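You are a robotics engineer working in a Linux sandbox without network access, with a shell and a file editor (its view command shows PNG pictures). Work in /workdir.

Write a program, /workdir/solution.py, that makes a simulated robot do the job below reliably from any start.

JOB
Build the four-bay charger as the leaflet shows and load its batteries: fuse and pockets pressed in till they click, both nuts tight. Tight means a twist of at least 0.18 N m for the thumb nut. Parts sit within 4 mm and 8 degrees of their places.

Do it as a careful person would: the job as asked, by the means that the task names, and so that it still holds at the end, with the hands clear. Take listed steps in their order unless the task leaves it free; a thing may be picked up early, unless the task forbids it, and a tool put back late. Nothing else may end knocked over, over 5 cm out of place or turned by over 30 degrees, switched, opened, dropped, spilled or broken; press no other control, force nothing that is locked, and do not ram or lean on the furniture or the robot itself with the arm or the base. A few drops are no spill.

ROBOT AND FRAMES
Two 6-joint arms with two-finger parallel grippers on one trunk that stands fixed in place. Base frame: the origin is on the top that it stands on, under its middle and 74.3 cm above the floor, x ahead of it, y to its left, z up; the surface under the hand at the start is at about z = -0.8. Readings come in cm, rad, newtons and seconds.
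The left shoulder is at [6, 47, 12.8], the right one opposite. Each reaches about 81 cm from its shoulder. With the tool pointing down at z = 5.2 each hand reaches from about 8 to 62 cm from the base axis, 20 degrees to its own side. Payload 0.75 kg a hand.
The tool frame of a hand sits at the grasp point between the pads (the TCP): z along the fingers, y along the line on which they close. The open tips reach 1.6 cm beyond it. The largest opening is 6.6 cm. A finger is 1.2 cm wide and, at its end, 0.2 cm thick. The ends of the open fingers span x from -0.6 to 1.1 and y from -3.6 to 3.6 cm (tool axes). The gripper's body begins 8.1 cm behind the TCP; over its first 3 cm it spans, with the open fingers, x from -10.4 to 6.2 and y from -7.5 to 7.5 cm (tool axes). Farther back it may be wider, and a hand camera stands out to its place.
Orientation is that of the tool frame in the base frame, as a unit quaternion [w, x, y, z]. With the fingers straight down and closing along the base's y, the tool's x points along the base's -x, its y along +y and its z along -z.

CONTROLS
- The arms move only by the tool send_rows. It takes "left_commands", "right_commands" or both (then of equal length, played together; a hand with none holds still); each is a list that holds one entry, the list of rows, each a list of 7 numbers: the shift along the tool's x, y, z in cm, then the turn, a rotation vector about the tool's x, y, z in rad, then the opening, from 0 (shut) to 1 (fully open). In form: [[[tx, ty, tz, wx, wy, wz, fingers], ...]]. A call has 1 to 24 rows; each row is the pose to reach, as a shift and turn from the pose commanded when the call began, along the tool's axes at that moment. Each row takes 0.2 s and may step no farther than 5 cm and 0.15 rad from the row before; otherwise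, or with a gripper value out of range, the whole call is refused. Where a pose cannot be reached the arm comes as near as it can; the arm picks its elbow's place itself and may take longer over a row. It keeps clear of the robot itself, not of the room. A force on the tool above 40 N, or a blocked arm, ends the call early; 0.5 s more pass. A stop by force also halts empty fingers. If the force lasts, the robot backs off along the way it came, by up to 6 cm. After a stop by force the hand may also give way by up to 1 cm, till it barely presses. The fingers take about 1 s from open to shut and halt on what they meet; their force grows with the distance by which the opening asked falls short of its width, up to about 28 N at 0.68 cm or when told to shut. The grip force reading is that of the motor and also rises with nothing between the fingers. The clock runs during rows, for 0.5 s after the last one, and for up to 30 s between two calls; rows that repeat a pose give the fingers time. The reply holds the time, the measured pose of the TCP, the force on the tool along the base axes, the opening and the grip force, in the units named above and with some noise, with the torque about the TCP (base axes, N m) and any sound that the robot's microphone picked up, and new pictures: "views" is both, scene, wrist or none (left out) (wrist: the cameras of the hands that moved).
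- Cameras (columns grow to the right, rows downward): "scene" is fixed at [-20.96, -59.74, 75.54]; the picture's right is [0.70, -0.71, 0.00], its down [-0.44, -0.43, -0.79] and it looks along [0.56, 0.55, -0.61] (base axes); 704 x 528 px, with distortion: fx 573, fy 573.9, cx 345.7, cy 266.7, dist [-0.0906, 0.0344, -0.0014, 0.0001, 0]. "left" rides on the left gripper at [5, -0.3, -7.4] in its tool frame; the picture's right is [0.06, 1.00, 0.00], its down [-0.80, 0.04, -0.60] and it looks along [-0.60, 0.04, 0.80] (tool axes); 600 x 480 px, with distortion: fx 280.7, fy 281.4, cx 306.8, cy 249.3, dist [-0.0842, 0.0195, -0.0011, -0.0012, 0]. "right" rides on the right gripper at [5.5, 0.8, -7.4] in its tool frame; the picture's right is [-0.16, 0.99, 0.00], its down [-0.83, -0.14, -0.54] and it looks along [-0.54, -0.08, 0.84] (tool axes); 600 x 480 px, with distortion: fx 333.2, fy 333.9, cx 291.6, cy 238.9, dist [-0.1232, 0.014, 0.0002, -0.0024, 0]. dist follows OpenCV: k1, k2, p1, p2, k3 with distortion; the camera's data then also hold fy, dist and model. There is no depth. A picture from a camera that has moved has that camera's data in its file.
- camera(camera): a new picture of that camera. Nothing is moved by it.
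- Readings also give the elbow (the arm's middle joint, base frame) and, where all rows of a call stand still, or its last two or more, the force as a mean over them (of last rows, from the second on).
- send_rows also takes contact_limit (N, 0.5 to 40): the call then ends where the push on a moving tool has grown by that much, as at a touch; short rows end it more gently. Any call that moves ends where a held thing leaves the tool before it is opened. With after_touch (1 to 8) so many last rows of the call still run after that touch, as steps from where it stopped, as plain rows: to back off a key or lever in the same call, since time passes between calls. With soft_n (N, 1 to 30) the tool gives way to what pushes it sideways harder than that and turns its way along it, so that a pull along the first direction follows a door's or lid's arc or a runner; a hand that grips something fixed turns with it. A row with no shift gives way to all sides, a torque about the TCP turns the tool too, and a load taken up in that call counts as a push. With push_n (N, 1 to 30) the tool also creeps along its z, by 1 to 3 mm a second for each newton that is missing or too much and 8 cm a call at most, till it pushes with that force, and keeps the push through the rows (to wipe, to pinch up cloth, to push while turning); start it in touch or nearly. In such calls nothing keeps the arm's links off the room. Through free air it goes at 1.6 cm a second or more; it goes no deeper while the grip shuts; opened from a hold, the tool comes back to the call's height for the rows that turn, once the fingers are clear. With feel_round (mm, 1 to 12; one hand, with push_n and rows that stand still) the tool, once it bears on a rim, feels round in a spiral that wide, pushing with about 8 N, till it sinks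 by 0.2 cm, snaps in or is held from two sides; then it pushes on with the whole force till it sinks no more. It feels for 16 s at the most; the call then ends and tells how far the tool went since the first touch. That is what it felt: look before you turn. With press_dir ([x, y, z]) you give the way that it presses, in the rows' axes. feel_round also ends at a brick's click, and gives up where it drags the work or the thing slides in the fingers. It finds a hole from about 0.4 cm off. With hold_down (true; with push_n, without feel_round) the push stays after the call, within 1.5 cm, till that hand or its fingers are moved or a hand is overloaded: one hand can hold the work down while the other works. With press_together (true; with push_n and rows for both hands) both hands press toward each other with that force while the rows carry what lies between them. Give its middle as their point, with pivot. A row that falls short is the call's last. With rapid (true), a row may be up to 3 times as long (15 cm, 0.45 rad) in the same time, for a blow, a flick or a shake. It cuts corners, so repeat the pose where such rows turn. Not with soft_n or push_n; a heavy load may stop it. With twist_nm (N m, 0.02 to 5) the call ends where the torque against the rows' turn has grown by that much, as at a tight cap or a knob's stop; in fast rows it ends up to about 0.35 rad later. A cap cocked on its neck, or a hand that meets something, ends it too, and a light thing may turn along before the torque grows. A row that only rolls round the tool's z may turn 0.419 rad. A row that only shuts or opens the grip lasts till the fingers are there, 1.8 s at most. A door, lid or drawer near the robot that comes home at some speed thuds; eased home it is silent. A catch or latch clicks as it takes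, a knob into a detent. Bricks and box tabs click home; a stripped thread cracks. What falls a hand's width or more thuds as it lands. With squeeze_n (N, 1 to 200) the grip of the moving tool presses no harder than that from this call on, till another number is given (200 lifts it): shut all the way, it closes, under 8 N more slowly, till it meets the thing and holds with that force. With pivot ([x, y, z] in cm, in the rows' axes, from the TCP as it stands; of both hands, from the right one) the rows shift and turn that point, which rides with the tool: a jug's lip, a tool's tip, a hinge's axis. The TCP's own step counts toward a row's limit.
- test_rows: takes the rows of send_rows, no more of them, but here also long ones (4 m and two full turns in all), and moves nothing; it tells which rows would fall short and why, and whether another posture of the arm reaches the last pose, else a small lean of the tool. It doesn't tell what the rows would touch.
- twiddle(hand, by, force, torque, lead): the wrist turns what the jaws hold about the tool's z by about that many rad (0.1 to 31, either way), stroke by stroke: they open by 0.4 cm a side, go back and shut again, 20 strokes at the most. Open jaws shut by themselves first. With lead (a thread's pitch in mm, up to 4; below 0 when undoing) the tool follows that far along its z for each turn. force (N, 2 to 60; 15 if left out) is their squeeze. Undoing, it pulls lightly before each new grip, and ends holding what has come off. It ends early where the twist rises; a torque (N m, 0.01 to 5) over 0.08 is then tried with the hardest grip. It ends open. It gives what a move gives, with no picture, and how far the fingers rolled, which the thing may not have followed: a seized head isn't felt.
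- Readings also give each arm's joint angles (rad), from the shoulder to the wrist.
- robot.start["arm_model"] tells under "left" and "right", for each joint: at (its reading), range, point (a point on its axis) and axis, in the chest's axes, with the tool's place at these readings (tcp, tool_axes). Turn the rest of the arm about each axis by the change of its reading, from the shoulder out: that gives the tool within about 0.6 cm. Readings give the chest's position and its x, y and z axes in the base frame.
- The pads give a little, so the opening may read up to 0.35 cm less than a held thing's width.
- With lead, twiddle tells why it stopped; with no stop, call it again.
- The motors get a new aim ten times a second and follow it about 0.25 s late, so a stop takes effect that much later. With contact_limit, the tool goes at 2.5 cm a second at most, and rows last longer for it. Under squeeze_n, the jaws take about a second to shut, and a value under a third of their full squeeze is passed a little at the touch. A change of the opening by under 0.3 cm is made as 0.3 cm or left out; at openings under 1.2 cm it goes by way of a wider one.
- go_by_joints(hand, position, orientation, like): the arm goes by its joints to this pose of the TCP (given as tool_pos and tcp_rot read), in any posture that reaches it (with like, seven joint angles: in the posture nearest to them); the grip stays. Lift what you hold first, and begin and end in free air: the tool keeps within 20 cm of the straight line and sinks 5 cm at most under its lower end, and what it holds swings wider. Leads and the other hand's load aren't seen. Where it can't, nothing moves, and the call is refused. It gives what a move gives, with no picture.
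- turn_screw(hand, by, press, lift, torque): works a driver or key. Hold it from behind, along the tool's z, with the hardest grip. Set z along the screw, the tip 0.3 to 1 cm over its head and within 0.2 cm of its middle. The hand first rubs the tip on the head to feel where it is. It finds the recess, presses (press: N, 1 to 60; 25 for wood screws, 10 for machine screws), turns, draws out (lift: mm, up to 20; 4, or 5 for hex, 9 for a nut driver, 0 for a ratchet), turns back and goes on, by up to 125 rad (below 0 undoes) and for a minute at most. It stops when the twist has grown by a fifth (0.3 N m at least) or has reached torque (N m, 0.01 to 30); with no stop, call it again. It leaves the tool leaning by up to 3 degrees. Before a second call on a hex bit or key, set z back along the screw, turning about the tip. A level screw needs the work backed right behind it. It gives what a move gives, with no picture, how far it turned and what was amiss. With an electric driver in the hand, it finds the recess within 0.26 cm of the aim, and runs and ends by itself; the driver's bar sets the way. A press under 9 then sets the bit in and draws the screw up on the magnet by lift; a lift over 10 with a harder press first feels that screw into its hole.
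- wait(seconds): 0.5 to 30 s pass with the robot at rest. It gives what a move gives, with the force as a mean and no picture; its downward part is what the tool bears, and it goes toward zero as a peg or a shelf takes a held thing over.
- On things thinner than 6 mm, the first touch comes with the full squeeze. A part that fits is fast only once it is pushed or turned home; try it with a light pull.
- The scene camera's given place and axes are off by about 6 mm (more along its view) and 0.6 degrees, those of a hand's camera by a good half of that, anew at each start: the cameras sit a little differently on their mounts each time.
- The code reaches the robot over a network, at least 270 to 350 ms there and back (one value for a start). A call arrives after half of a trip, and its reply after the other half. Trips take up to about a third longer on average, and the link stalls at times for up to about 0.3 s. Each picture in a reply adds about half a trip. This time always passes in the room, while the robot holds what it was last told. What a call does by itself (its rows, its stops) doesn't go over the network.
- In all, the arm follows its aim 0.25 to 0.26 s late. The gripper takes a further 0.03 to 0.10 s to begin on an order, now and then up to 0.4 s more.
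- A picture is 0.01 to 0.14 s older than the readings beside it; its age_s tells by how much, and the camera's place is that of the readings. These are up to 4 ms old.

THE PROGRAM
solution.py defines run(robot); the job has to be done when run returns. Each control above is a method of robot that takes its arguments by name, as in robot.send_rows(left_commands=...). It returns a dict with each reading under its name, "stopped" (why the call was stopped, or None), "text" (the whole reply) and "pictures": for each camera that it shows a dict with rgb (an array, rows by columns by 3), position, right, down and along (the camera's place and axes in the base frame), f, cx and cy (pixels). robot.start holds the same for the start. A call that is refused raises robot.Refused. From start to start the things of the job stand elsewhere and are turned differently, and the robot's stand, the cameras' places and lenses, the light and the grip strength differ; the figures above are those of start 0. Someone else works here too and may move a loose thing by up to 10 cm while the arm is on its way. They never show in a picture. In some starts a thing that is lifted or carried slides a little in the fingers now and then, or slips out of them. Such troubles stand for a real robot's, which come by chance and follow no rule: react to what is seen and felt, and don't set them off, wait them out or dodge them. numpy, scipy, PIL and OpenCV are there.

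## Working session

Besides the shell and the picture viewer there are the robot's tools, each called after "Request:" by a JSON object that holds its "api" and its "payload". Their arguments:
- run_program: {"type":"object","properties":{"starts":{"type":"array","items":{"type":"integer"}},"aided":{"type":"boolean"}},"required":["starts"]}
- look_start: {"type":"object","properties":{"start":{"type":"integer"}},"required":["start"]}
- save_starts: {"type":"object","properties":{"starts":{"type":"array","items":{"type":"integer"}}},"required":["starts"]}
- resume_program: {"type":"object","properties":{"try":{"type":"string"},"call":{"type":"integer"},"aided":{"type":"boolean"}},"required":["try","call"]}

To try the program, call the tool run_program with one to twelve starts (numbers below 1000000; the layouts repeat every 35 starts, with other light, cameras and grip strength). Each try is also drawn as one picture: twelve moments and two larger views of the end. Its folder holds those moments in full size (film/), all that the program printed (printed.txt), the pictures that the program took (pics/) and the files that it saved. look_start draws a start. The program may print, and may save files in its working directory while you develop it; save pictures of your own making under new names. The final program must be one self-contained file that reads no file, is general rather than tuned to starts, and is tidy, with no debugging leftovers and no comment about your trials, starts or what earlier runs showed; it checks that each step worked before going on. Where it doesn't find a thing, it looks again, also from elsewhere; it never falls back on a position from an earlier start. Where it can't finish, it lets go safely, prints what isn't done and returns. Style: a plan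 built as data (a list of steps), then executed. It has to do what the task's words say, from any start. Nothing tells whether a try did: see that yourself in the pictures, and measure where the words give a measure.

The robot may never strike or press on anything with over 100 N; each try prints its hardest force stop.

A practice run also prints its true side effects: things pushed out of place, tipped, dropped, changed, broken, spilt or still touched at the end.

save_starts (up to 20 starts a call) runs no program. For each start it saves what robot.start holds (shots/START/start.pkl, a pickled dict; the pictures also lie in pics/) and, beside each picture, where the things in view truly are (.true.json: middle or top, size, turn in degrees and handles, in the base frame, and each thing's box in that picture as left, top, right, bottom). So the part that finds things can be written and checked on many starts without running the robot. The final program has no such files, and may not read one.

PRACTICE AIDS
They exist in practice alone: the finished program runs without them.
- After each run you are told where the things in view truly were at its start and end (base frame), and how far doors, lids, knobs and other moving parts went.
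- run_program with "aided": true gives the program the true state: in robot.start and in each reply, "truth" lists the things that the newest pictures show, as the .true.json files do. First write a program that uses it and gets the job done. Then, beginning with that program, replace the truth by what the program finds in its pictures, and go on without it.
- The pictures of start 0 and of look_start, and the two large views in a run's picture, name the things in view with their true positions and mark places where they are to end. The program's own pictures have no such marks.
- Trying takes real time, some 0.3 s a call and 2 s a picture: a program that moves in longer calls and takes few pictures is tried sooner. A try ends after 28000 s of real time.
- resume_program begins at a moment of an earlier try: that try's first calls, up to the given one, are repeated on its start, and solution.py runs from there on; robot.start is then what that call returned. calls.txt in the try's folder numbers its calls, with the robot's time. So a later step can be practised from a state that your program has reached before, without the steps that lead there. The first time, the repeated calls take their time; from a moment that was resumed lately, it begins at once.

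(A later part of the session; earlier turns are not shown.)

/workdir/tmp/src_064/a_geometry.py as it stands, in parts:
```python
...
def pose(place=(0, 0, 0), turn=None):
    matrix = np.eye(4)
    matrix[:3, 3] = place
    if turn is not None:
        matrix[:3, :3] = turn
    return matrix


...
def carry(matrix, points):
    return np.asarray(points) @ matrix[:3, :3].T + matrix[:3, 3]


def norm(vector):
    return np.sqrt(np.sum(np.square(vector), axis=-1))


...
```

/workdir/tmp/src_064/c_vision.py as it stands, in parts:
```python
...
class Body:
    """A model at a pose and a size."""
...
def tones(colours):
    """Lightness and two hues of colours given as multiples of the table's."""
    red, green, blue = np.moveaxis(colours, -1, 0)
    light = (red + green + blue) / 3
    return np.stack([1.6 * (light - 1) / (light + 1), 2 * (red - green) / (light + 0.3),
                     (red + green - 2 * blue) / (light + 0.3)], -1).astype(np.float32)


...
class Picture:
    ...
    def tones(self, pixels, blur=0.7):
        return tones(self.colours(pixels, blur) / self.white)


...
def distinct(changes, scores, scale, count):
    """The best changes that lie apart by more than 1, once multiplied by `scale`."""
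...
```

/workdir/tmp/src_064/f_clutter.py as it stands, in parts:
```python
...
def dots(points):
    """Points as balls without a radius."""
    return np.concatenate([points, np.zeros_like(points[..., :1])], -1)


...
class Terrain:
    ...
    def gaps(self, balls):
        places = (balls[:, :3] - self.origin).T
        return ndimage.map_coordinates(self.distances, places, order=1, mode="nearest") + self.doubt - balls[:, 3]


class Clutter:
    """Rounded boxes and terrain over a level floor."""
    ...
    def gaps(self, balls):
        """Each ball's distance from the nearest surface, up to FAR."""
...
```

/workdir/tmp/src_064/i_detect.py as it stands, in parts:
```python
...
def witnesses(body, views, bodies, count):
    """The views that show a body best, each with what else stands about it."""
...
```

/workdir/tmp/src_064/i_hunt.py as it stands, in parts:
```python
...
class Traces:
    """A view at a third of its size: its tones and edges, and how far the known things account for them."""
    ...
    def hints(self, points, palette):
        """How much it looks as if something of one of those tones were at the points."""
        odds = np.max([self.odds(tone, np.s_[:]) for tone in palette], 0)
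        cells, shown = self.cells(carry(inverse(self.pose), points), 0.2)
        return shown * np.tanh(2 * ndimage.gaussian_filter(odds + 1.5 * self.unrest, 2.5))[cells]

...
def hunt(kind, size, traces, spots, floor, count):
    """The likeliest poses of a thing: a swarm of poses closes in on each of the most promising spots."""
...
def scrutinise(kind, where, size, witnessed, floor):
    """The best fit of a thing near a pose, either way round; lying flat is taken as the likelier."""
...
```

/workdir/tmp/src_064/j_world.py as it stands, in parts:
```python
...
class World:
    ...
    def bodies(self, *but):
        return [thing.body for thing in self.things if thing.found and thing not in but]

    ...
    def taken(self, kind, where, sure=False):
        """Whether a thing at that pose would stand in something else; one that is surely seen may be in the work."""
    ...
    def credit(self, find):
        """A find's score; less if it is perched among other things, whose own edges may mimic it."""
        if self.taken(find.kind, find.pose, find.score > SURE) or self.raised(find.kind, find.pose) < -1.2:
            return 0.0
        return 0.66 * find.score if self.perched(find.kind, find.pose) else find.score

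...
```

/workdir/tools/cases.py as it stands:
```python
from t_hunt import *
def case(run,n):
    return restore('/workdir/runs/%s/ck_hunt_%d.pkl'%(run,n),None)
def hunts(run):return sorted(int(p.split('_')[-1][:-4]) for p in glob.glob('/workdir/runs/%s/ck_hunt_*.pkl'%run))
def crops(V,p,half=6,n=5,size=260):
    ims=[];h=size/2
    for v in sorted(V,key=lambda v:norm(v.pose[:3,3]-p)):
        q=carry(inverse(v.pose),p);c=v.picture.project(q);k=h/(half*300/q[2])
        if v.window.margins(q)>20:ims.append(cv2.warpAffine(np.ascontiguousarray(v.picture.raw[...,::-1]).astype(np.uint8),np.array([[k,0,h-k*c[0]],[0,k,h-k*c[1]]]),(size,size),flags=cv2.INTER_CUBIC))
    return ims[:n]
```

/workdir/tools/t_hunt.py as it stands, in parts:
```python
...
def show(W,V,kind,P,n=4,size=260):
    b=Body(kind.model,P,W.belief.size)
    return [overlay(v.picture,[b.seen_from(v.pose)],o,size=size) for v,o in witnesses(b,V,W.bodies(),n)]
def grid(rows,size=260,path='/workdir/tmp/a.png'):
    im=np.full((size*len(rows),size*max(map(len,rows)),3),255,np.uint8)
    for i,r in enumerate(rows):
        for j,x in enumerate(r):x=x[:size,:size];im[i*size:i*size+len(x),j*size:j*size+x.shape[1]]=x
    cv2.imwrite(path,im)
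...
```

View /workdir/tmp/a.png

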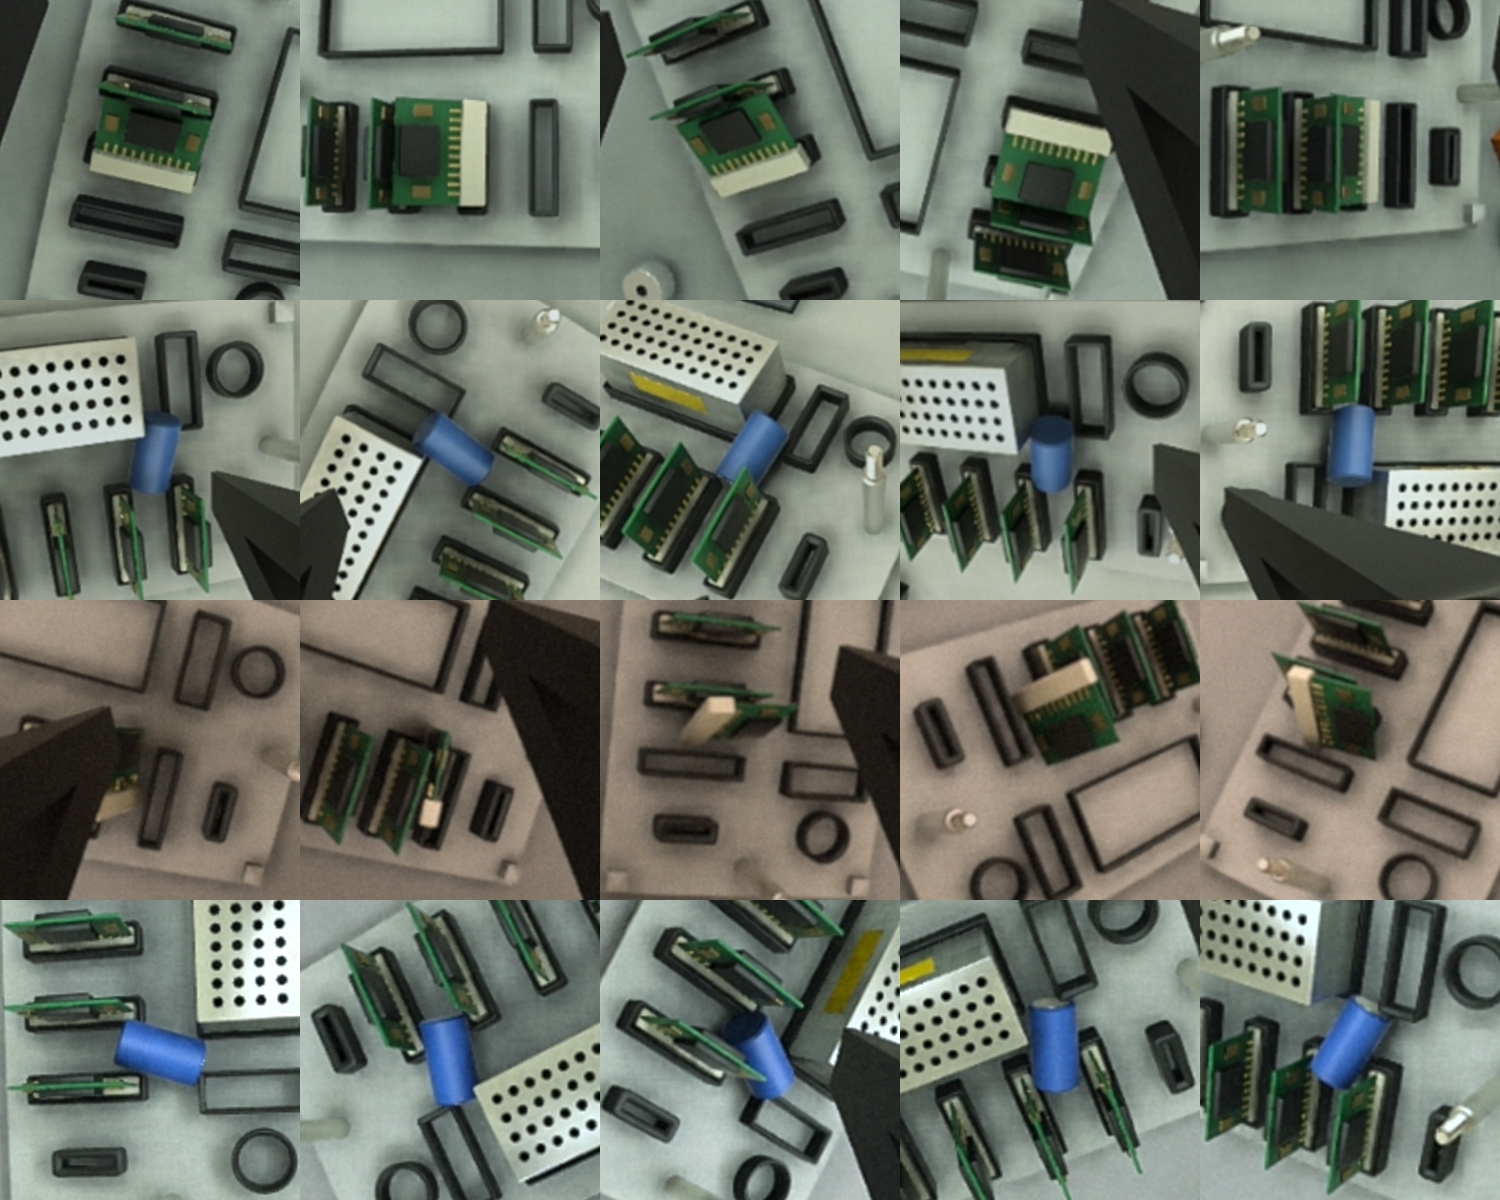

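```bash
cd /workdir/tools; sed -n 1,67p ../src/b_models.py; sed -n 83,128p ../src/b_models.py; awk '$1>=514 && $1<=520 || $1>=634 && $1<=640 || $1>=788 && $1<=793|| $1>=843 && $1<=848' ../runs/064_start104/log.txt | cut -c1-170
```

```text
# --------------------------------------------------------------------------
# The shapes of the kit, for size 1, and of the robot's hands and feet
# --------------------------------------------------------------------------

TABLE, METAL, BLACK, SLATE, GREY = (165, 165, 165), (190, 190, 182), (52, 54, 52), (79, 86, 92), (88, 90, 96)
GREEN, IVORY, ORANGE, BLUE, STEEL = (55, 95, 55), (185, 180, 155), (218, 126, 50), (68, 96, 147), (222, 218, 210)
TEAL, YELLOW, WHITE, LABEL, DULL = (60, 150, 145), (188, 168, 75), (205, 200, 196), (175, 175, 165), (140, 138, 135)

PLATE, RACK_FLOOR, COVER_TOP, POCKET_FOOT, POCKET_FLOOR = 0.9, 0.6, 5.3, 0.95, 1.26
CARD_SEATS = [(-6.0 + 3.2 * k, -3.5) for k in range(4)]
FUSE_SEAT, SUPPLY_SEAT, FAN_SEAT, CAPACITOR_SEAT = (6.8, -3.5), (-2.8, 3.7), (4.0, 3.7), (6.9, 4.0)
STUDS = [(-8.8, 0.0), (8.8, 0.0)]
POSTS = list(itertools.product((-9.6, 9.6), (-6.6, 6.6)))
BAYS = list(itertools.product((-4.1, 4.1), (4.7, -4.7)))
SLOTS = (-1.5, -0.5, 0.5, 1.5)
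NUT_SCALLOPS, NUT_RIMS = 16, (0.31, 1.6)


def chassis_solids():
    solids = [box(0, 0, 21, 15, (0.5, PLATE), METAL), box(0, 0, 18, 12, (0, 0.5), METAL, False)]
    for seat in CARD_SEATS:
        solids += frame(*seat, 0.85, 4.74, 0.2, (PLATE, PLATE + 0.97), BLACK)
    solids += frame(*FUSE_SEAT, 0.42, 2.26, 0.35, (PLATE, PLATE + 1.17), BLACK)
    solids.append(box(*FUSE_SEAT, 0.5, 2.3, (PLATE, PLATE + 0.02), BLACK, False))
    solids += frame(*SUPPLY_SEAT, 8.56, 4.16, 0.2, (PLATE, PLATE + 0.76), BLACK)
    solids += frame(*FAN_SEAT, 1.35, 4.15, 0.2, (PLATE, PLATE + 0.96), BLACK)
    solids += ring(*CAPACITOR_SEAT, 2.18, 2.69, (PLATE, PLATE + 0.89), BLACK)
    solids += [rod(*stud, 1.0, (PLATE, 5.9), METAL) for stud in STUDS]
    return solids + [box(*post, 1.0, 1.0, (PLATE, PLATE + 0.68), METAL) for post in POSTS]


def chassis_bulk():
    """Boxes as (x, y, length, width, bottom, top)."""
    return ([(0, 0, 21, 15, 0, PLATE), (*FUSE_SEAT, 1.15, 3.0, 0, 2.1), (*SUPPLY_SEAT, 9.0, 4.6, 0, 1.7),
             (*FAN_SEAT, 1.8, 4.6, 0, 1.9), (*CAPACITOR_SEAT, 2.6, 2.6, 0, 1.8)]
            + [(*seat, 1.25, 5.15, 0, 1.9) for seat in CARD_SEATS] + [(*post, 1, 1, 0, 2.1) for post in POSTS]
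            + [(*stud, 0.9, 0.9, 0, 5.9) for stud in STUDS])


def cover_solids():
    top = (COVER_TOP - 0.03, COVER_TOP)
    solids = frame(0, 0, 20.4, 14.4, 0.3, (0, COVER_TOP), SLATE)
    solids += [block((-10.5, 10.5), ys, top, SLATE) for ys in ((-7.5, -5.63), (-3.77, 3.77), (5.63, 7.5))]
    solids += [block(xs, (-7.5, 7.5), top, SLATE) for xs in ((-10.5, -7.15), (-1.05, 1.05), (7.15, 10.5))]
    solids += [rod(*stud, 0.84, (COVER_TOP - 0.02, COVER_TOP + 0.005), BLACK) for stud in STUDS]
    return solids + [loft([(7.82, 1.23, COVER_TOP), (7.82, 1.23, 7.54), (7.5, 0.9, 7.7)], BLACK),
                     box(0, 0, 20.4, 14.4, (0, 0.01), SLATE, False)]


def card_solids():
    return [box(0, 0, 0.7, 4.6, (0, 1.15), IVORY), box(0, 0, 0.16, 4.6, (1.15, 4.0), GREEN),
            box(0, 0, 0.8, 2.2, (2.07, 3.8), BLACK)]


def supply_solids():
    holes = [box(0.7 * i, 0.8 * j - 1.2, 0.34, 0.34, (3.3, 3.405), GREY) for i in range(-5, 6) for j in range(4)]
    return [box(0, 0, 8.4, 4.0, (0, 3.4), STEEL), box(0, 0, 4.0, 4.002, (1.1, 2.6), YELLOW)] + holes


def fan_solids():
    return [box(0, 0, 1.2, 4.0, (0, 4.0), BLACK)]


def capacitor_solids():
    return [rod(0, 0, 2.0, (0, 3.44), BLUE), rod(0, 0, 1.55, (3.0, 3.5), WHITE)]


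def pack_solids():
    return [loft([(5.9, 1.46, 0), (5.9, 1.46, 7.2), (5.5, 1.06, 7.43)], BLACK, 0.44),
            loft([(5.902, 1.462, 6.42), (5.902, 1.462, 7.17)], TEAL, 0.44),
            block((-2.06, 2.06), (-0.731, 0), (1.8, 6.2), LABEL)]


def rack_solids(length, width, pitch, slot, wall, height, slots=4):
    return [box(0, 0, length, width, (0, RACK_FLOOR), GREY)] + [
        piece for k in range(slots)
        for piece in frame(pitch * (k - (slots - 1) / 2), 0, *slot, wall, (RACK_FLOOR, height), GREY)]


def pack_rack_solids(filled):
    return rack_solids(17.43, 7.69, 4.6, (1.72, 6.16), 0.35, 2.2) + [
        solid.moved(pose((4.6 * slot, 0, RACK_FLOOR), rot(QUARTER * Z)))
        for slot in filled for solid in pack_solids()[:2]]


class Kind:
    """A sort of thing: its looks, the boxes that bound it, and the turns that leave it the same."""

    def __init__(self, name, solids, bulk=None, twins=2, mass=0.02, look=None):
        self.name, self.model, self.mass = name, Model(solids), mass
        self.look = Model(look) if look else self.model    # as it is to be expected from afar
        extent = self.model.high - self.model.low
        x, y, length, width, bottom, top = np.array(bulk or [(0, 0, *extent[:2], 0, extent[2])], float).T
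        self.middles = np.stack([x, y, (bottom + top) / 2], 1)
        self.halves = np.stack([length, width, top - bottom], 1) / 2
        self.round = twins > 4
        self.twins = [turned(Z * 2 * math.pi * k / twins) for k in range(twins)]
        steps = [np.linspace(-1, 1, int(min(side / 0.8, 7)) + 2) for side in extent]
        grid = np.array(list(itertools.product(*steps)))
        self.shell = self.model.middle + grid[np.abs(grid).max(1) == 1] * extent / 2


CHASSIS = Kind("chassis", chassis_solids(), chassis_bulk(), twins=1)
COVER = Kind("cover", cover_solids(), [(0, 0, 21, 15, 0, COVER_TOP), (0, 0, 7.8, 1.2, 0, 7.7)], mass=0.2)
STUD = Kind("stud", [cone(0, 0, [(0.59, -0.3), (0.59, 1.05), (0.47, 1.3)], WHITE)], [(0, 0, 0.5, 0.5, 0, 1.3)], 12)
CARD = Kind("card", card_solids(), [(0, 0, 0.7, 4.6, 0, 1.2), (0, 0, 0.4, 4.6, 0, 4), (0, 0, 0.8, 2.2, 0, 3.8)])
SUPPLY = Kind("power supply", supply_solids(), mass=0.1)
FAN = Kind("fan", fan_solids())
CAPACITOR = Kind("capacitor", capacitor_solids(), twins=12)
FUSE = Kind("fuse", fuse_solids(), [(0, 0, 0.4, 2.2, 0, 1.2), (0, 0, 0.9, 2.9, 1.2, 3.4)])
NUT = Kind("nut", nut_solids(DULL), twins=12, look=nut_solids(BLACK))
POCKET = Kind("pocket", pocket_solids())
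PACK = Kind("pack", pack_solids(), twins=1, mass=0.08)
 514   search 0.48 [29. -6.  2.] [ 0.2  0.9 -0.3] T[-5  0  3] t107 | 0.47 [29. -6.  2.] [ 0.3  0.9 -0.3] T[-5  0  3] t107
 514 CARRY capacitor right via [ 18. -21.] from [31. -6.] tilt 18 29 w2.24 cost 16.3
 517    sight r capacitor FAIL 0.34 n90 s0.7 [0. 0. 0. 0. 0. 0.] T[-5  0  3] t107
 517 !! The capacitor: it is not where it was.
 634   search 0.48 [29. -6.  2.] [ 0.6 -0.8 -0.3] T[-4 -1  3] t107 | 0.46 [29. -6.  2.] [-0.9 -0.2  0.3] T[-4 -1  2] t107
 634 CARRY capacitor right via [ 22. -26.] from [31. -7.] tilt 18 24 w2.12 cost 12.9
 638    sight r capacitor FAIL 0.37 n126 s0.8 [0. 0. 0. 0. 0. 0.] T[-4 -1  3] t107
 638 !! The capacitor: it is not where it was.
 788   search 0.49 [29. -6.  2.] [ 1.   0.1 -0.3] T[-5  0  4] t107 | 0.48 [29. -6.  2.] [ 0.9  0.4 -0.3] T[-5  0  4] t107
 788 CARRY capacitor right via [ 20. -21.] from [31. -6.] tilt 15 25 w2.12 cost 11.3
 792    sight r capacitor FAIL 0.41 n165 s1.4 [0. 0. 0. 0. 0. 0.] T[-5  0  4] t107
 792 !! The capacitor: it is not where it was.
 843   search 0.49 [29. -6.  2.] [ 0.9  0.1 -0.3] T[-4  0  3] t107 | 0.40 [29. -6.  2.] [ 0.8  0.5 -0.3] T[-4  0  3] t107
 843 CARRY capacitor right via [ 23. -28.] from [31. -6.] tilt 11 8 w2.12 cost 12.5
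 847    sight r capacitor FAIL 0.26 n121 s1.2 [0. 0. 0. 0. 0. 0.] T[-4  0  3] t107
 847 !! The capacitor: it is not where it was.
```

```bash
cd /workdir/tools; cat > /tmp/t.py <<'E'
from cases import *
rows=[]
for run,n,p in(('064_start102',211,(19,-14,2)),('064_start142',408,(29,-4,2.5)),('064_start142',485,(29,-4,2.5)),('064_start104',319,(29,-6,2)),('064_start144',399,(26,3,1))):
    W,t,V,spots,T=case(run,n);s=W.belief.size;K=t.kind;p=np.array(p)
    print(run,n)
    tr_=[Traces(v,W.bodies(t)+v.other_fingers,W.shapeless) for v in V]
    pal=tones(np.unique(K.model.colours,axis=0)/TABLE)
    h=sum(x.hints(spots,pal) for x in tr_)
    D=distinct(spots,h,np.eye(3)/max(.8*K.model.radius*s,2),14);print([(round(float(norm(d-p)),1),round(float(h[norm(spots-d).argmin()]),1)) for d in D])
    H=hunt(K,s,tr_,spots,W.floor,14);best=None
    for i,P in enumerate(H):
        m=carry(P,K.model.middle*s)
        if norm(m-p)>2.5 and i>1:continue
        F=scrutinise(K,P,s,witnesses(Body(K.model,P,s),V,W.bodies(t),6),W.floor)
        core=carry(F.pose,(0.6*K.shell+.4*K.model.middle)*s)
        hit=[(x.kind.name,round(float(Clutter([x.boxes]).gaps(dots(core)).min()),2)) for x in W.things if x.found and Clutter([x.boxes]).gaps(dots(core)).min()<0]
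        print(' ',i,m.round(1),P[2,:3].round(1),W.taken(K,P,True),'-> %.2f'%F.score,carry(F.pose,K.model.middle*s).round(1),F.pose[2,:3].round(1),'%.2f'%W.credit(F),hit)
        if not best or F.score>best.score:best=F
    rows.append(show(W,V,K,best.pose,5))
grid(rows)
E
OMP_NUM_THREADS=1 python3 - < /tmp/t.py
```

```text
064_start102 211
[(1.5, 6.9), (1.5, 6.9), (3.0, 6.5), (3.7, 6.1), (4.1, 5.6), (3.4, 5.4), (2.2, 5.3), (2.8, 5.0), (3.4, 4.9), (4.0, 4.8), (8.7, 4.7), (4.2, 4.4), (4.2, 4.3), (4.7, 4.2)]
  0 [ 18.7 -14.1   2.3] [-0.9  0.   0.4] False -> 0.60 [ 18.7 -14.1   2.3] [-0.9  0.   0.4] 0.40 []
  1 [ 18.6 -14.2   2.4] [-0.9 -0.   0.4] False -> 0.60 [ 18.7 -14.1   2.3] [-0.9  0.   0.4] 0.40 []
  2 [ 18.7 -14.2   2.4] [-0.9 -0.   0.4] False -> 0.61 [ 18.7 -14.1   2.3] [-0.9  0.   0.4] 0.40 []
  3 [ 18.6 -14.1   2.2] [-0.9 -0.   0.3] False -> 0.60 [ 18.7 -14.1   2.3] [-0.9  0.   0.4] 0.40 []
  4 [ 18.7 -14.    2.5] [1.  0.2 0.1] False -> 0.61 [ 18.7 -14.1   2.3] [ 0.9 -0.   0.4] 0.40 []
  5 [ 18.7 -14.2   2.3] [-1.   0.1  0.3] False -> 0.60 [ 18.7 -14.1   2.3] [-0.9  0.   0.4] 0.39 []
  6 [ 18.5 -14.1   2.3] [1.  0.1 0.3] False -> 0.61 [ 18.7 -14.1   2.3] [ 0.9 -0.   0.4] 0.40 []
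  7 [ 18.6 -14.3   2.5] [-0.9 -0.   0.4] False -> 0.60 [ 18.7 -14.1   2.3] [-0.9  0.   0.4] 0.40 []
  8 [ 18.7 -14.    2.4] [ 1.  -0.1 -0. ] False -> 0.60 [ 18.7 -14.2   2.4] [ 0.9 -0.   0.4] 0.40 []
  9 [ 18.6 -14.1   2.2] [ 1.  -0.1 -0.1] False -> 0.62 [ 18.7 -14.1   2.3] [ 0.9 -0.   0.4] 0.41 []
  10 [ 18.7 -14.    3.1] [1.  0.2 0.1] False -> 0.61 [ 18.7 -14.2   2.3] [ 0.9 -0.   0.4] 0.40 []
  11 [ 20.4 -14.1   1.4] [ 0.5 -0.1 -0.9] False -> 0.64 [ 20.1 -14.1   0.9] [ 0.  0. -1.] 0.64 [('chassis', -0.6)]
064_start142 408
[(1.8, 5.6), (1.7, 5.5), (2.6, 5.0), (2.1, 4.8), (5.5, 4.4), (19.5, 4.2), (4.7, 4.0), (17.7, 3.9), (3.9, 3.8), (4.1, 3.7), (3.4, 3.7), (4.1, 3.7), (1.8, 3.6), (17.2, 3.5)]
  0 [28.7 -4.   2.9] [ 0.4 -0.9 -0.1] True -> 0.59 [28.8 -4.   2.5] [ 0.4 -0.9 -0. ] 0.00 [('card', -0.17)]
  1 [28.8 -3.9  3. ] [ 0.4 -0.9 -0.1] True -> 0.58 [28.8 -4.1  2.5] [ 0.4 -0.9 -0. ] 0.00 [('card', -0.14)]
  2 [28.8 -4.   2.8] [ 0.4 -0.9 -0.1] True -> 0.58 [28.7 -4.   2.5] [ 0.4 -0.9 -0. ] 0.00 [('card', -0.18)]
  3 [28.8 -3.9  3.1] [ 0.4 -0.9 -0.1] True -> 0.58 [28.8 -4.1  2.5] [ 0.4 -0.9 -0. ] 0.00 [('card', -0.14)]
  4 [28.8 -4.   2.5] [-0.3  0.9 -0.1] True -> 0.58 [28.8 -4.1  2.5] [-0.4  0.9 -0. ] 0.00 [('card', -0.15)]
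  5 [28.6 -3.9  2.6] [ 0.4 -0.9 -0.2] True -> 0.58 [28.8 -4.1  2.5] [ 0.4 -0.9 -0. ] 0.00 [('card', -0.14)]
  6 [29.  -3.9  3.4] [-0.4  0.9 -0.2] True -> 0.58 [28.8 -4.1  2.5] [-0.4  0.9 -0. ] 0.00 [('card', -0.15)]
  7 [28.6 -3.8  3.8] [ 0.3 -1.   0. ] True -> 0.58 [28.8 -4.   2.5] [ 0.4 -0.9 -0.1] 0.00 [('card', -0.16)]
  8 [30.  -3.9  2.4] [0.4 0.9 0.3] False -> 0.59 [28.7 -4.   2.5] [ 0.4 -0.9 -0.1] 0.00 [('card', -0.17)]
  9 [28.3 -3.3  2.7] [ 0.1 -1.  -0.2] True -> 0.58 [28.8 -4.   2.5] [ 0.4 -0.9 -0. ] 0.00 [('card', -0.15)]
064_start142 485
[(2.4, 5.3), (2.4, 4.9), (21.0, 4.7), (19.6, 4.5), (21.8, 4.4), (28.3, 4.3), (29.5, 4.1), (21.6, 4.0), (19.4, 3.9), (7.3, 3.8), (17.8, 3.5), (21.2, 3.4), (4.6, 3.4), (19.2, 3.3)]
  0 [29.  -4.4  1.9] [ 0.2 -1.   0. ] False -> 0.49 [28.7 -4.   2.5] [ 0.4 -0.9 -0. ] 0.00 [('card', -0.21)]
  1 [28.8 -3.7  2.8] [ 0.4 -0.9 -0.3] True -> 0.49 [28.7 -4.   2.5] [ 0.4 -0.9 -0. ] 0.00 [('card', -0.23)]
  10 [30.7 -3.6  2.9] [0.3 0.7 0.6] False -> 0.32 [30.2 -3.6  1.7] [-0.  1. -0.] 0.00 [('chassis', -0.17)]
064_start104 319
[(0.7, 7.0), (2.4, 6.9), (1.7, 6.1), (1.9, 5.5), (2.8, 5.3), (2.4, 4.9), (2.4, 4.7), (4.1, 3.7), (3.8, 3.5), (2.6, 2.9), (5.4, 2.8), (7.5, 2.6), (2.8, 2.1), (5.6, 2.0)]
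  0 [28.8 -6.1  2.3] [ 0.3 -0.9 -0.2] False -> 0.41 [28.8 -6.1  2.2] [ 0.3 -0.9 -0.3] 0.27 []
  1 [28.8 -6.2  2.2] [ 0.6 -0.7 -0.2] False -> 0.40 [28.9 -6.1  2.1] [ 0.6 -0.7 -0.3] 0.26 []
  2 [28.8 -6.2  2.4] [ 0.2 -1.  -0.2] False -> 0.42 [28.9 -6.1  2.2] [ 0.2 -0.9 -0.3] 0.28 []
  3 [28.7 -6.1  2.3] [ 0.8 -0.5 -0.1] False -> 0.41 [28.9 -6.1  2.2] [ 0.8 -0.6 -0.3] 0.27 []
  4 [28.7 -6.2  2.1] [ 0.1 -1.  -0.2] False -> 0.40 [28.9 -6.1  2.1] [ 0.2 -0.9 -0.3] 0.26 []
  5 [28.8 -6.1  2.3] [ 0.7 -0.7 -0.2] False -> 0.41 [28.9 -6.1  2.2] [ 0.7 -0.7 -0.3] 0.27 []
  6 [28.9 -6.2  2.4] [-0.1 -1.  -0.2] False -> 0.44 [28.9 -6.1  2.2] [ 0.  -1.  -0.3] 0.29 []
  7 [28.6 -6.1  2.2] [ 0.3 -1.  -0.1] False -> 0.41 [28.8 -6.1  2.1] [ 0.2 -0.9 -0.3] 0.27 []
  8 [28.8 -6.2  2.4] [-1.   0.2 -0.1] False -> 0.42 [28.9 -6.1  2.2] [-0.9  0.3 -0.3] 0.28 []
  9 [28.9 -6.1  2.5] [ 0.8 -0.5 -0.3] False -> 0.41 [28.9 -6.1  2.1] [ 0.8 -0.5 -0.3] 0.27 []
  10 [29.4 -6.5  3. ] [-1.   0.1  0.1] False -> 0.38 [28.9 -6.1  2.2] [-0.9 -0.1 -0.3] 0.25 []
  11 [29.7 -5.1  3.4] [ 0.9 -0.3 -0.3] False -> 0.20 [29.4 -5.2  3.3] [0.9 0.3 0.3] 0.00 [('power supply', -0.56)]
064_start144 399
[(1.0, 6.9), (1.6, 5.9), (2.6, 5.8), (2.3, 4.3), (4.5, 4.1), (2.0, 3.5), (3.3, 3.2), (2.1, 2.9), (4.6, 2.7), (4.9, 2.5), (3.1, 2.5), (6.5, 2.4), (5.4, 2.3), (2.7, 2.2)]
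  0 [25.5  3.2  1.3] [ 0.   1.  -0.2] False -> 0.41 [25.6  3.1  1.2] [ 0.1  1.  -0.2] 0.41 []
  1 [25.5  3.2  1.3] [ 0.   1.  -0.2] False -> 0.39 [25.6  3.1  1.1] [-0.1  1.  -0.2] 0.39 []
  2 [25.5  3.1  1.4] [-0.4  0.9  0.2] False -> 0.40 [25.6  3.1  1.1] [-0.3 -0.9 -0.2] 0.40 []
  3 [25.6  3.1  1.2] [ 0.3  0.9 -0.3] False -> 0.40 [25.5  3.2  1.2] [ 0.5  0.9 -0. ] 0.26 []
  4 [25.5  3.3  1.5] [-0.6  0.7 -0.2] False -> 0.41 [25.5  3.2  1.1] [-0.9  0.5 -0. ] 0.27 []
  5 [25.4  3.3  1.6] [ 0.2  1.  -0.2] False -> 0.43 [25.6  3.1  1.1] [ 0.1  1.  -0.2] 0.43 []
  6 [25.5  3.   1.1] [ 0.7 -0.6 -0.3] False -> 0.42 [25.7  3.1  1. ] [ 0.9 -0.5 -0. ] 0.28 []
  7 [25.6  2.8  1. ] [-0.6  0.8  0.3] False -> 0.40 [25.5  3.2  1.1] [-0.5 -0.9 -0. ] 0.26 []
  8 [25.5  3.   1.8] [-0.6 -0.7  0.4] False -> 0.41 [25.7  3.1  1. ] [-0.9  0.5 -0. ] 0.27 []
  9 [25.3  3.5  2.5] [ 0.6 -0.5 -0.6] False -> 0.40 [25.6  3.2  1.3] [ 0.7 -0.6 -0.3] 0.40 []
  10 [25.2  3.4  2.8] [-0.8  0.5 -0. ] False -> 0.40 [25.6  3.1  1.2] [-0.8  0.5 -0.2] 0.40 []
```

View /workdir/tmp/a.png

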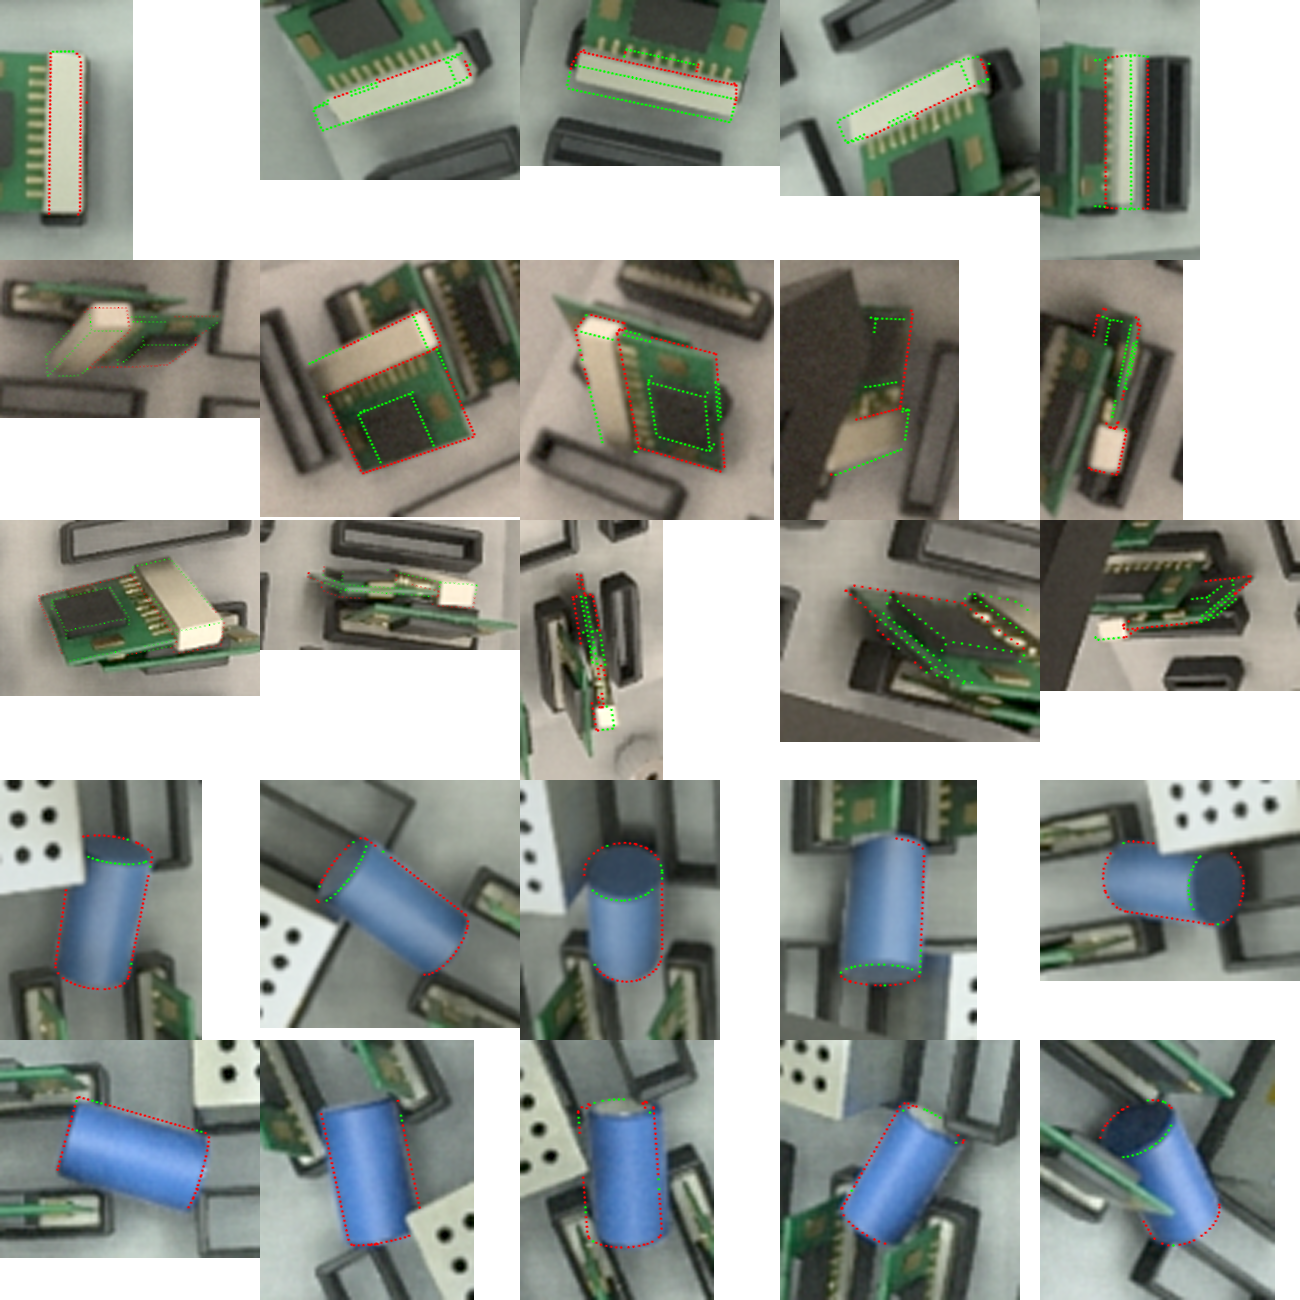

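```bash
cd /workdir/tools; cat ../src/c_vision.py
```

```text
# --------------------------------------------------------------------------
# Fitting a model to a picture
# --------------------------------------------------------------------------

@dataclass
class Body:
    """A model at a pose and a size."""
    model: Model
    pose: np.ndarray
    size: float = 1.0

    def seen_from(self, viewpoint):
        return Body(self.model, inverse(viewpoint) @ self.pose, self.size)

    def changed(self, step):
        return Body(self.model, self.pose @ nudge(step), self.size + step[6])

    def points(self, local):
        return carry(self.pose, np.asarray(local) * self.size)

    @property
    def middle(self):
        return self.points(self.model.middle)

    @property
    def radius(self):
        return self.model.radius * self.size


def tones(colours):
    """Lightness and two hues of colours given as multiples of the table's."""
    red, green, blue = np.moveaxis(colours, -1, 0)
    light = (red + green + blue) / 3
    return np.stack([1.6 * (light - 1) / (light + 1), 2 * (red - green) / (light + 0.3),
                     (red + green - 2 * blue) / (light + 0.3)], -1).astype(np.float32)


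def likeness(wanted, found, leeway):
    """How alike (0 to 1) tones are, if their lightness may differ by about `leeway`."""
    hue, miss = norm(wanted[..., 1:]), wanted - found
    return np.exp(-0.5 * ((miss[..., 0] / leeway) ** 2 + (norm(miss[..., 1:]) / (0.12 + 0.45 * hue)) ** 2))


class Picture:
    """One camera picture with its lens."""

    def __init__(self, data):
        self.raw = np.ascontiguousarray(data["rgb"], np.uint8)
        self.focal = np.array([data["f"], data.get("fy", data["f"])], float)
        self.centre = np.array([data["cx"], data["cy"]], float)
        self.lens = np.array(data.get("dist", np.zeros(5)), float)
        self.extent = np.array(self.raw.shape[1::-1])
        left, _, right = np.linalg.svd(np.array([data["right"], data["down"], data["along"]], float).T)
        self.read_pose = pose(data["position"], left @ right)
        self.up, self.white = self.read_pose[2, :3], np.array(TABLE, float)

    def project(self, points):
        depth = np.maximum(points[..., 2], 1e-3)
        x, y = points[..., 0] / depth, points[..., 1] / depth
        k1, k2, p1, p2, k3 = self.lens
        r2 = np.minimum(x * x + y * y, 3.0)
        radial = 1 + r2 * (k1 + r2 * (k2 + r2 * k3)) + 2 * (p1 * np.clip(y, -2, 2) + p2 * np.clip(x, -2, 2))
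        return np.stack([x * radial + p2 * r2, y * radial + p1 * r2], -1) * self.focal + self.centre

    def slopes(self, points):
        """How the points' pixels move with the points: n x 2 x 3."""
        moved = self.project(points[:, None] + 1e-3 * np.eye(3)) - self.project(points)[:, None]
        return moved.transpose(0, 2, 1) * 1e3

    def rays(self, pixels):
        pixels = np.asarray(pixels, float)
        rays = np.concatenate([(pixels - self.centre) / self.focal, np.ones_like(pixels[..., :1])], -1)
        for _ in range(12):
            rays[..., :2] += (pixels - self.project(rays)) / self.focal
        return unit(rays)

    def holds(self, pixels, margin=3):
        return ((pixels >= margin) & (pixels <= self.extent - 1 - margin)).all(-1)

    def colours(self, pixels, blur=0.7):
        flat = np.asarray(pixels, np.float32).reshape(-1, 2)
        grid = np.resize(flat, (len(flat) // 256 + 1, 256, 2))
        found = cv2.remap(smoothed(self, blur), grid, None, cv2.INTER_LINEAR, borderMode=cv2.BORDER_REPLICATE)
        return found.reshape(-1, 3)[:len(flat)].reshape(*np.shape(pixels)[:-1], 3)

    def tones(self, pixels, blur=0.7):
        return tones(self.colours(pixels, blur) / self.white)


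def smoothed(picture, blur):
    return cv2.GaussianBlur(picture.raw.astype(np.float32), (0, 0), blur)


def cast(bodies, rays, up=Z):
    """Distance, colour, normal and body number of what unit rays from the origin meet first."""
    far, owner = np.full(len(rays), 1e3), np.full(len(rays), -1)
    colour, normal = np.tile(np.array(TABLE, float), (len(rays), 1)), np.zeros((len(rays), 3))
    for number, body in enumerate(bodies):
        middle, axes = body.middle, body.pose[:3, :3]
        beyond = middle @ middle - body.radius ** 2
        near = np.flatnonzero(rays @ middle > math.sqrt(beyond)) if beyond > 0 else np.arange(len(rays))
        if len(near):
            ray, hit_far, hit_colour, hit_normal = body.model.cast(
                -body.pose[:3, 3] @ axes / body.size, rays[near] @ axes)
            first = hit_far * body.size < far[near[ray]]
            ray = near[ray[first]]
            far[ray], normal[ray], owner[ray] = hit_far[first] * body.size, hit_normal[first] @ axes.T, number
            colour[ray] = hit_colour[first] * (0.68 + 0.32 * np.maximum(normal[ray] @ up, 0))[:, None]
    return far, colour, normal, owner


def contrast(first, second):
    """The step from one colour to another, much the same in any light."""
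    return (second - first) / ((first + second).mean(-1, keepdims=True) / 2 + 25) / math.sqrt(3)


def motions(body, points, slopes):
    """How the pixels of points on a body move with its shift, turn and size: n x 2 x 7."""
    local, shift = (points - body.pose[:3, 3]) @ body.pose[:3, :3], slopes @ body.pose[:3, :3]
    return np.concatenate([shift, np.cross(local[:, None], shift), shift @ local[:, :, None] / body.size], 2)


class Surface:
    """Points on those faces of a body that a picture should show, with their tones."""

    def __init__(self, picture, body, others, most=900):
        pixels = picture.project(body.points(body.model.corners))
        pixels = np.random.default_rng(0).uniform(pixels.min(0), pixels.max(0), (900, 2))
        rays = picture.rays(pixels)
        far, colours, _, owner = cast([body], rays, picture.up)
        shown = np.flatnonzero((owner == 0) & picture.holds(pixels) & (cast(others, rays)[0] > far))
        self.picture, self.share, shown = picture, len(shown) / max((owner == 0).sum(), 1), shown[:most]
        self.area, self.wanted = np.ptp(pixels, axis=0).prod() * np.mean(owner == 0), tones(colours[shown] / TABLE)
        self.pixel, self.point = pixels[shown], rays[shown] * far[shown, None]
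        self.motion = motions(body, self.point, picture.slopes(self.point))

    def match(self, changes=np.zeros(7), blur=0.7):
        """How well (0 to 1) the picture has these tones, for one change of the body or for many."""
        found = self.picture.tones(self.pixel + np.einsum("nij,...j->...ni", self.motion, changes), blur)
        weights = 0.2 + norm(self.wanted[:, 1:])
        return likeness(self.wanted, found, 0.45) @ weights / (weights.sum() + 1e-9)


class Outline:
    """Points on those edges of a body that a picture should show."""

    def __init__(self, picture, body, others, most=500):
        model, axes = body.model, body.pose[:3, :3]
        eye = -body.pose[:3, 3] @ axes / body.size
        facing = model.edge_sides[..., :3] @ eye + model.edge_sides[..., 3] > 0
        edges = np.flatnonzero(np.where(model.sharp, facing.any(1), facing.sum(1) == 1))
        ends = body.points(model.corners[model.edge_ends[edges]])
        lengths = norm(unit(ends[:, 0]) - unit(ends[:, 1])) * picture.focal[0]
        marks = np.arange(0.5, lengths.sum(), max(1.5, lengths.sum() / (12 * most)))
        which = np.searchsorted(np.cumsum(lengths), marks)
        share = (np.cumsum(lengths)[which] - marks) / lengths[which]
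        course = ends[which, 1] - ends[which, 0]
        self.edge, self.share, self.course = edges[which], share, unit(course)
        self.point = ends[which, 0] + share[:, None] * course
        self.pixel = picture.project(self.point)
        shown = np.flatnonzero(picture.holds(self.pixel) & (self.point[:, 2] > 1))
        self.keep(shown[::len(shown) // (2 * most) + 1])
        self.slope = picture.slopes(self.point)
        along = unit(np.einsum("nij,nj->ni", self.slope, self.course))
        self.across = along[:, ::-1] * (1, -1)
        self.judge(body, others, picture.up)
        self.motion = motions(body, self.point, self.slope)
        self.pull = np.einsum("ni,nij->nj", self.across, self.motion)

    def __len__(self):
        return len(self.point)

    def keep(self, chosen):
        for name, values in vars(self).items():
            setattr(self, name, values[chosen])

    def judge(self, body, others, up):
        """Drops hidden points and seams, and notes the colour step to expect at the rest."""
        aside = np.zeros_like(self.point)
        aside[:, :2] = np.linalg.solve(self.slope[:, :, :2], self.across[:, :, None])[..., 0]
        probes = self.point + np.array([-2.5, -0.1, 0.1, 2.5])[:, None, None] * aside
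        far, colour, normal, owner = (found.reshape(4, len(self), *found.shape[1:])
                                      for found in cast([body, *others], unit(probes).reshape(-1, 3), up))
        distance = norm(self.point)
        step = contrast(colour[1], colour[2])
        self.clear = (norm(step) > 0.45) | (norm(step - step.mean(1, keepdims=True)) > 0.3)
        self.step = np.where(self.clear[:, None], unit(step), unit(np.ones(3)))
        self.usual = np.where(self.clear, 0.25 * np.minimum(norm(step), 1), 0.08)
        shown = (far[1:3].min(0) > distance - 0.12) & (owner[1:3] == 0).any(0)
        shown &= ~((owner > 0) & (far < distance - 1.0)).any(0)
        folded = ((normal[1] * normal[2]).sum(1) < 0.7) | (np.abs(far[1] - far[2]) > 0.3)
        beside = np.stack([contrast(colour[0], colour[1]), contrast(colour[2], colour[3])])
        rival = np.where(self.clear, (beside * self.step).sum(2), norm(beside)).max(0) > 0.4
        self.keep(shown & ~rival & (self.clear | folded | (norm(step) > 0.2)))

    def strength(self, steps):
        """How much colour steps (points x any x 3) look like the expected edges, from 0 to 1."""
        size = np.einsum("nmk,nk->nm", steps, self.step.astype(steps.dtype))
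        size = np.where(self.clear[:, None], np.maximum(size, 0), size) ** 2
        return size / (size + self.usual[:, None] ** 2)

    @property
    def worth(self):
        return np.where(self.clear, 1.0, 0.4)

    def peaks(self, picture, reach):
        """Offsets and strengths of the picture's edges along each point's normal."""
        offsets = np.arange(-reach - 1.5, reach + 1.6, 0.5)
        line = picture.colours(self.pixel[:, None] + offsets[:, None] * self.across[:, None])
        rise = np.abs(np.einsum("nmk,nk->nm", line[:, 4:] - line[:, :-4], self.step))
        before, here, after = rise[:, :-2], rise[:, 1:-1], rise[:, 2:]
        top = (here > before) & (here >= after)
        fine = 0.25 * (after - before) / np.maximum(2 * here - before - after, 1e-6)
        strength = self.strength(contrast(line[:, :-6], line[:, 6:]))
        return offsets[3:-3] + np.where(top, fine, 0), np.where(top, strength, 0)


@dataclass
class Fit:
    """A fitted body, what the picture tells of its pose and size, and how well it matches."""
    body: Body
    information: np.ndarray
    gradient: np.ndarray
    match: float
    points: int
    strain: float

    def told(self, guess, slack):
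        """Information and gradient at the guess, if the fit itself may be off by `slack`."""
        change = np.append(between(guess.pose, self.body.pose), self.body.size - guess.size)
        weaken = np.linalg.inv(np.eye(7) + self.information @ slack)
        return weaken @ self.information, weaken @ (self.gradient + self.information @ change)


def square_root(covariance):
    values, vectors = np.linalg.eigh(covariance)
    return vectors * np.sqrt(np.maximum(values, 1e-12))


def distinct(changes, scores, scale, count):
    """The best changes that lie apart by more than 1, once multiplied by `scale`."""
    changes, chosen = changes[np.argsort(-scores)], []
    while len(changes) and len(chosen) < count:
        chosen.append(changes[0])
        changes = changes[norm((changes - changes[0]) @ scale) > 1]
    return np.array(chosen)


def search(picture, outline, surface, root):
    """Looks over the whole uncertainty for changes that lay the outline on the picture's edges, the best first."""
    motion = outline.motion @ root
    values, vectors = np.linalg.eigh((outline.pull @ root).T @ (outline.pull @ root) / len(outline))
    reach = np.sqrt(np.maximum(values, 1e-9))
    widest = min(2.0 ** round(math.log2(max(reach[-1] / 3, 1))), 4.0)
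    random = np.random.default_rng(0)
    count = int(np.clip(25 * np.prod(np.maximum(1.6 * reach / widest, 1)), 100, 2500))
    tries = (random.normal(size=(count, 7)) * random.uniform(0.3, 1.5, (count, 1)) * (reach > 0.4 * widest)) @ vectors.T
    for blur in [blur for blur in (4.0, 2.0, 2.0, 1.0, 1.0) if blur <= widest]:
        pixels = (outline.pixel[:, None] + (motion @ tries.T).transpose(0, 2, 1)).astype(np.float32)
        aside = (1.2 * blur * outline.across[:, None]).astype(np.float32)
        steps = contrast(picture.colours(pixels - aside, blur), picture.colours(pixels + aside, blur))
        scores = outline.worth @ outline.strength(steps / 2) / outline.worth.sum() - 0.004 * norm(tries) ** 2
        scores += 0.6 * surface.match(tries @ root.T, blur)
        best = distinct(tries, scores, vectors * reach / (1 + 0.5 * blur), 10)
        scatter = np.where(reach > 0.2 * blur, np.minimum(0.6 * blur / reach, 0.6), 0)
        tries = np.repeat(best, 30, 0)
        tries = np.concatenate([best, tries + (random.normal(size=tries.shape) * scatter) @ vectors.T])
    return best


def refine(picture, guess, root, change, others, most):
    """Draws the outline of the changed guess onto the nearest edges."""
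    for widths in ((2.5, 2.5, 1.8, 1.8, 1.2), (1.5, 1.2, 1.0, 1.0), (1.0, 0.8, 0.8)):
        start, outline = change, Outline(picture, guess.changed(root @ change), others, most)
        if len(outline) < 8:
            return Fit(guess, np.zeros((7, 7)), np.zeros(7), 0.0, 0, 0.0)
        offsets, strengths = outline.peaks(picture, 2 * widths[0] + 1)
        pull, rows = outline.pull @ root, np.arange(len(outline))
        trust = outline.worth / (0.35 + 0.1 * np.bincount(outline.edge)[outline.edge])
        for width in widths:
            support = strengths * np.exp(-0.5 * ((offsets - (pull @ (change - start))[:, None]) / width) ** 2)
            best = support.argmax(1)
            offset, weight = offsets[rows, best], support[rows, best] * trust / width ** 2
            change = start + np.linalg.solve((pull.T * weight) @ pull + np.eye(7), pull.T @ (weight * offset) - start)
    miss = offset - pull @ (change - start)
    match = outline.worth @ (strengths[rows, best] * np.exp(-0.5 * (miss / 1.2) ** 2)) / outline.worth.sum()
    return Fit(guess.changed(root @ change), (outline.pull.T * weight) @ outline.pull,
               outline.pull.T @ (weight * miss), float(match), len(outline), float(norm(change)))


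def fit(picture, guess, covariance, others=(), most=500, rivals=0):
    """Fits a body (in the camera's frame) to the picture, given the uncertainty of its pose and size."""
    root, starts = square_root(covariance), [np.zeros(7)]
    outline = Outline(picture, guess, others, 150)
    if len(outline) >= 8 and np.mean(norm(outline.pull @ root)) > 1.2:
        found = search(picture, outline, Surface(picture, guess, others, 80), root)
        starts = [found[0], *starts, *found[1:]][:1 + rivals]
    return max((refine(picture, guess, root, start, others, most) for start in starts),
               key=lambda result: result.match - 0.006 * result.strain ** 2)
```

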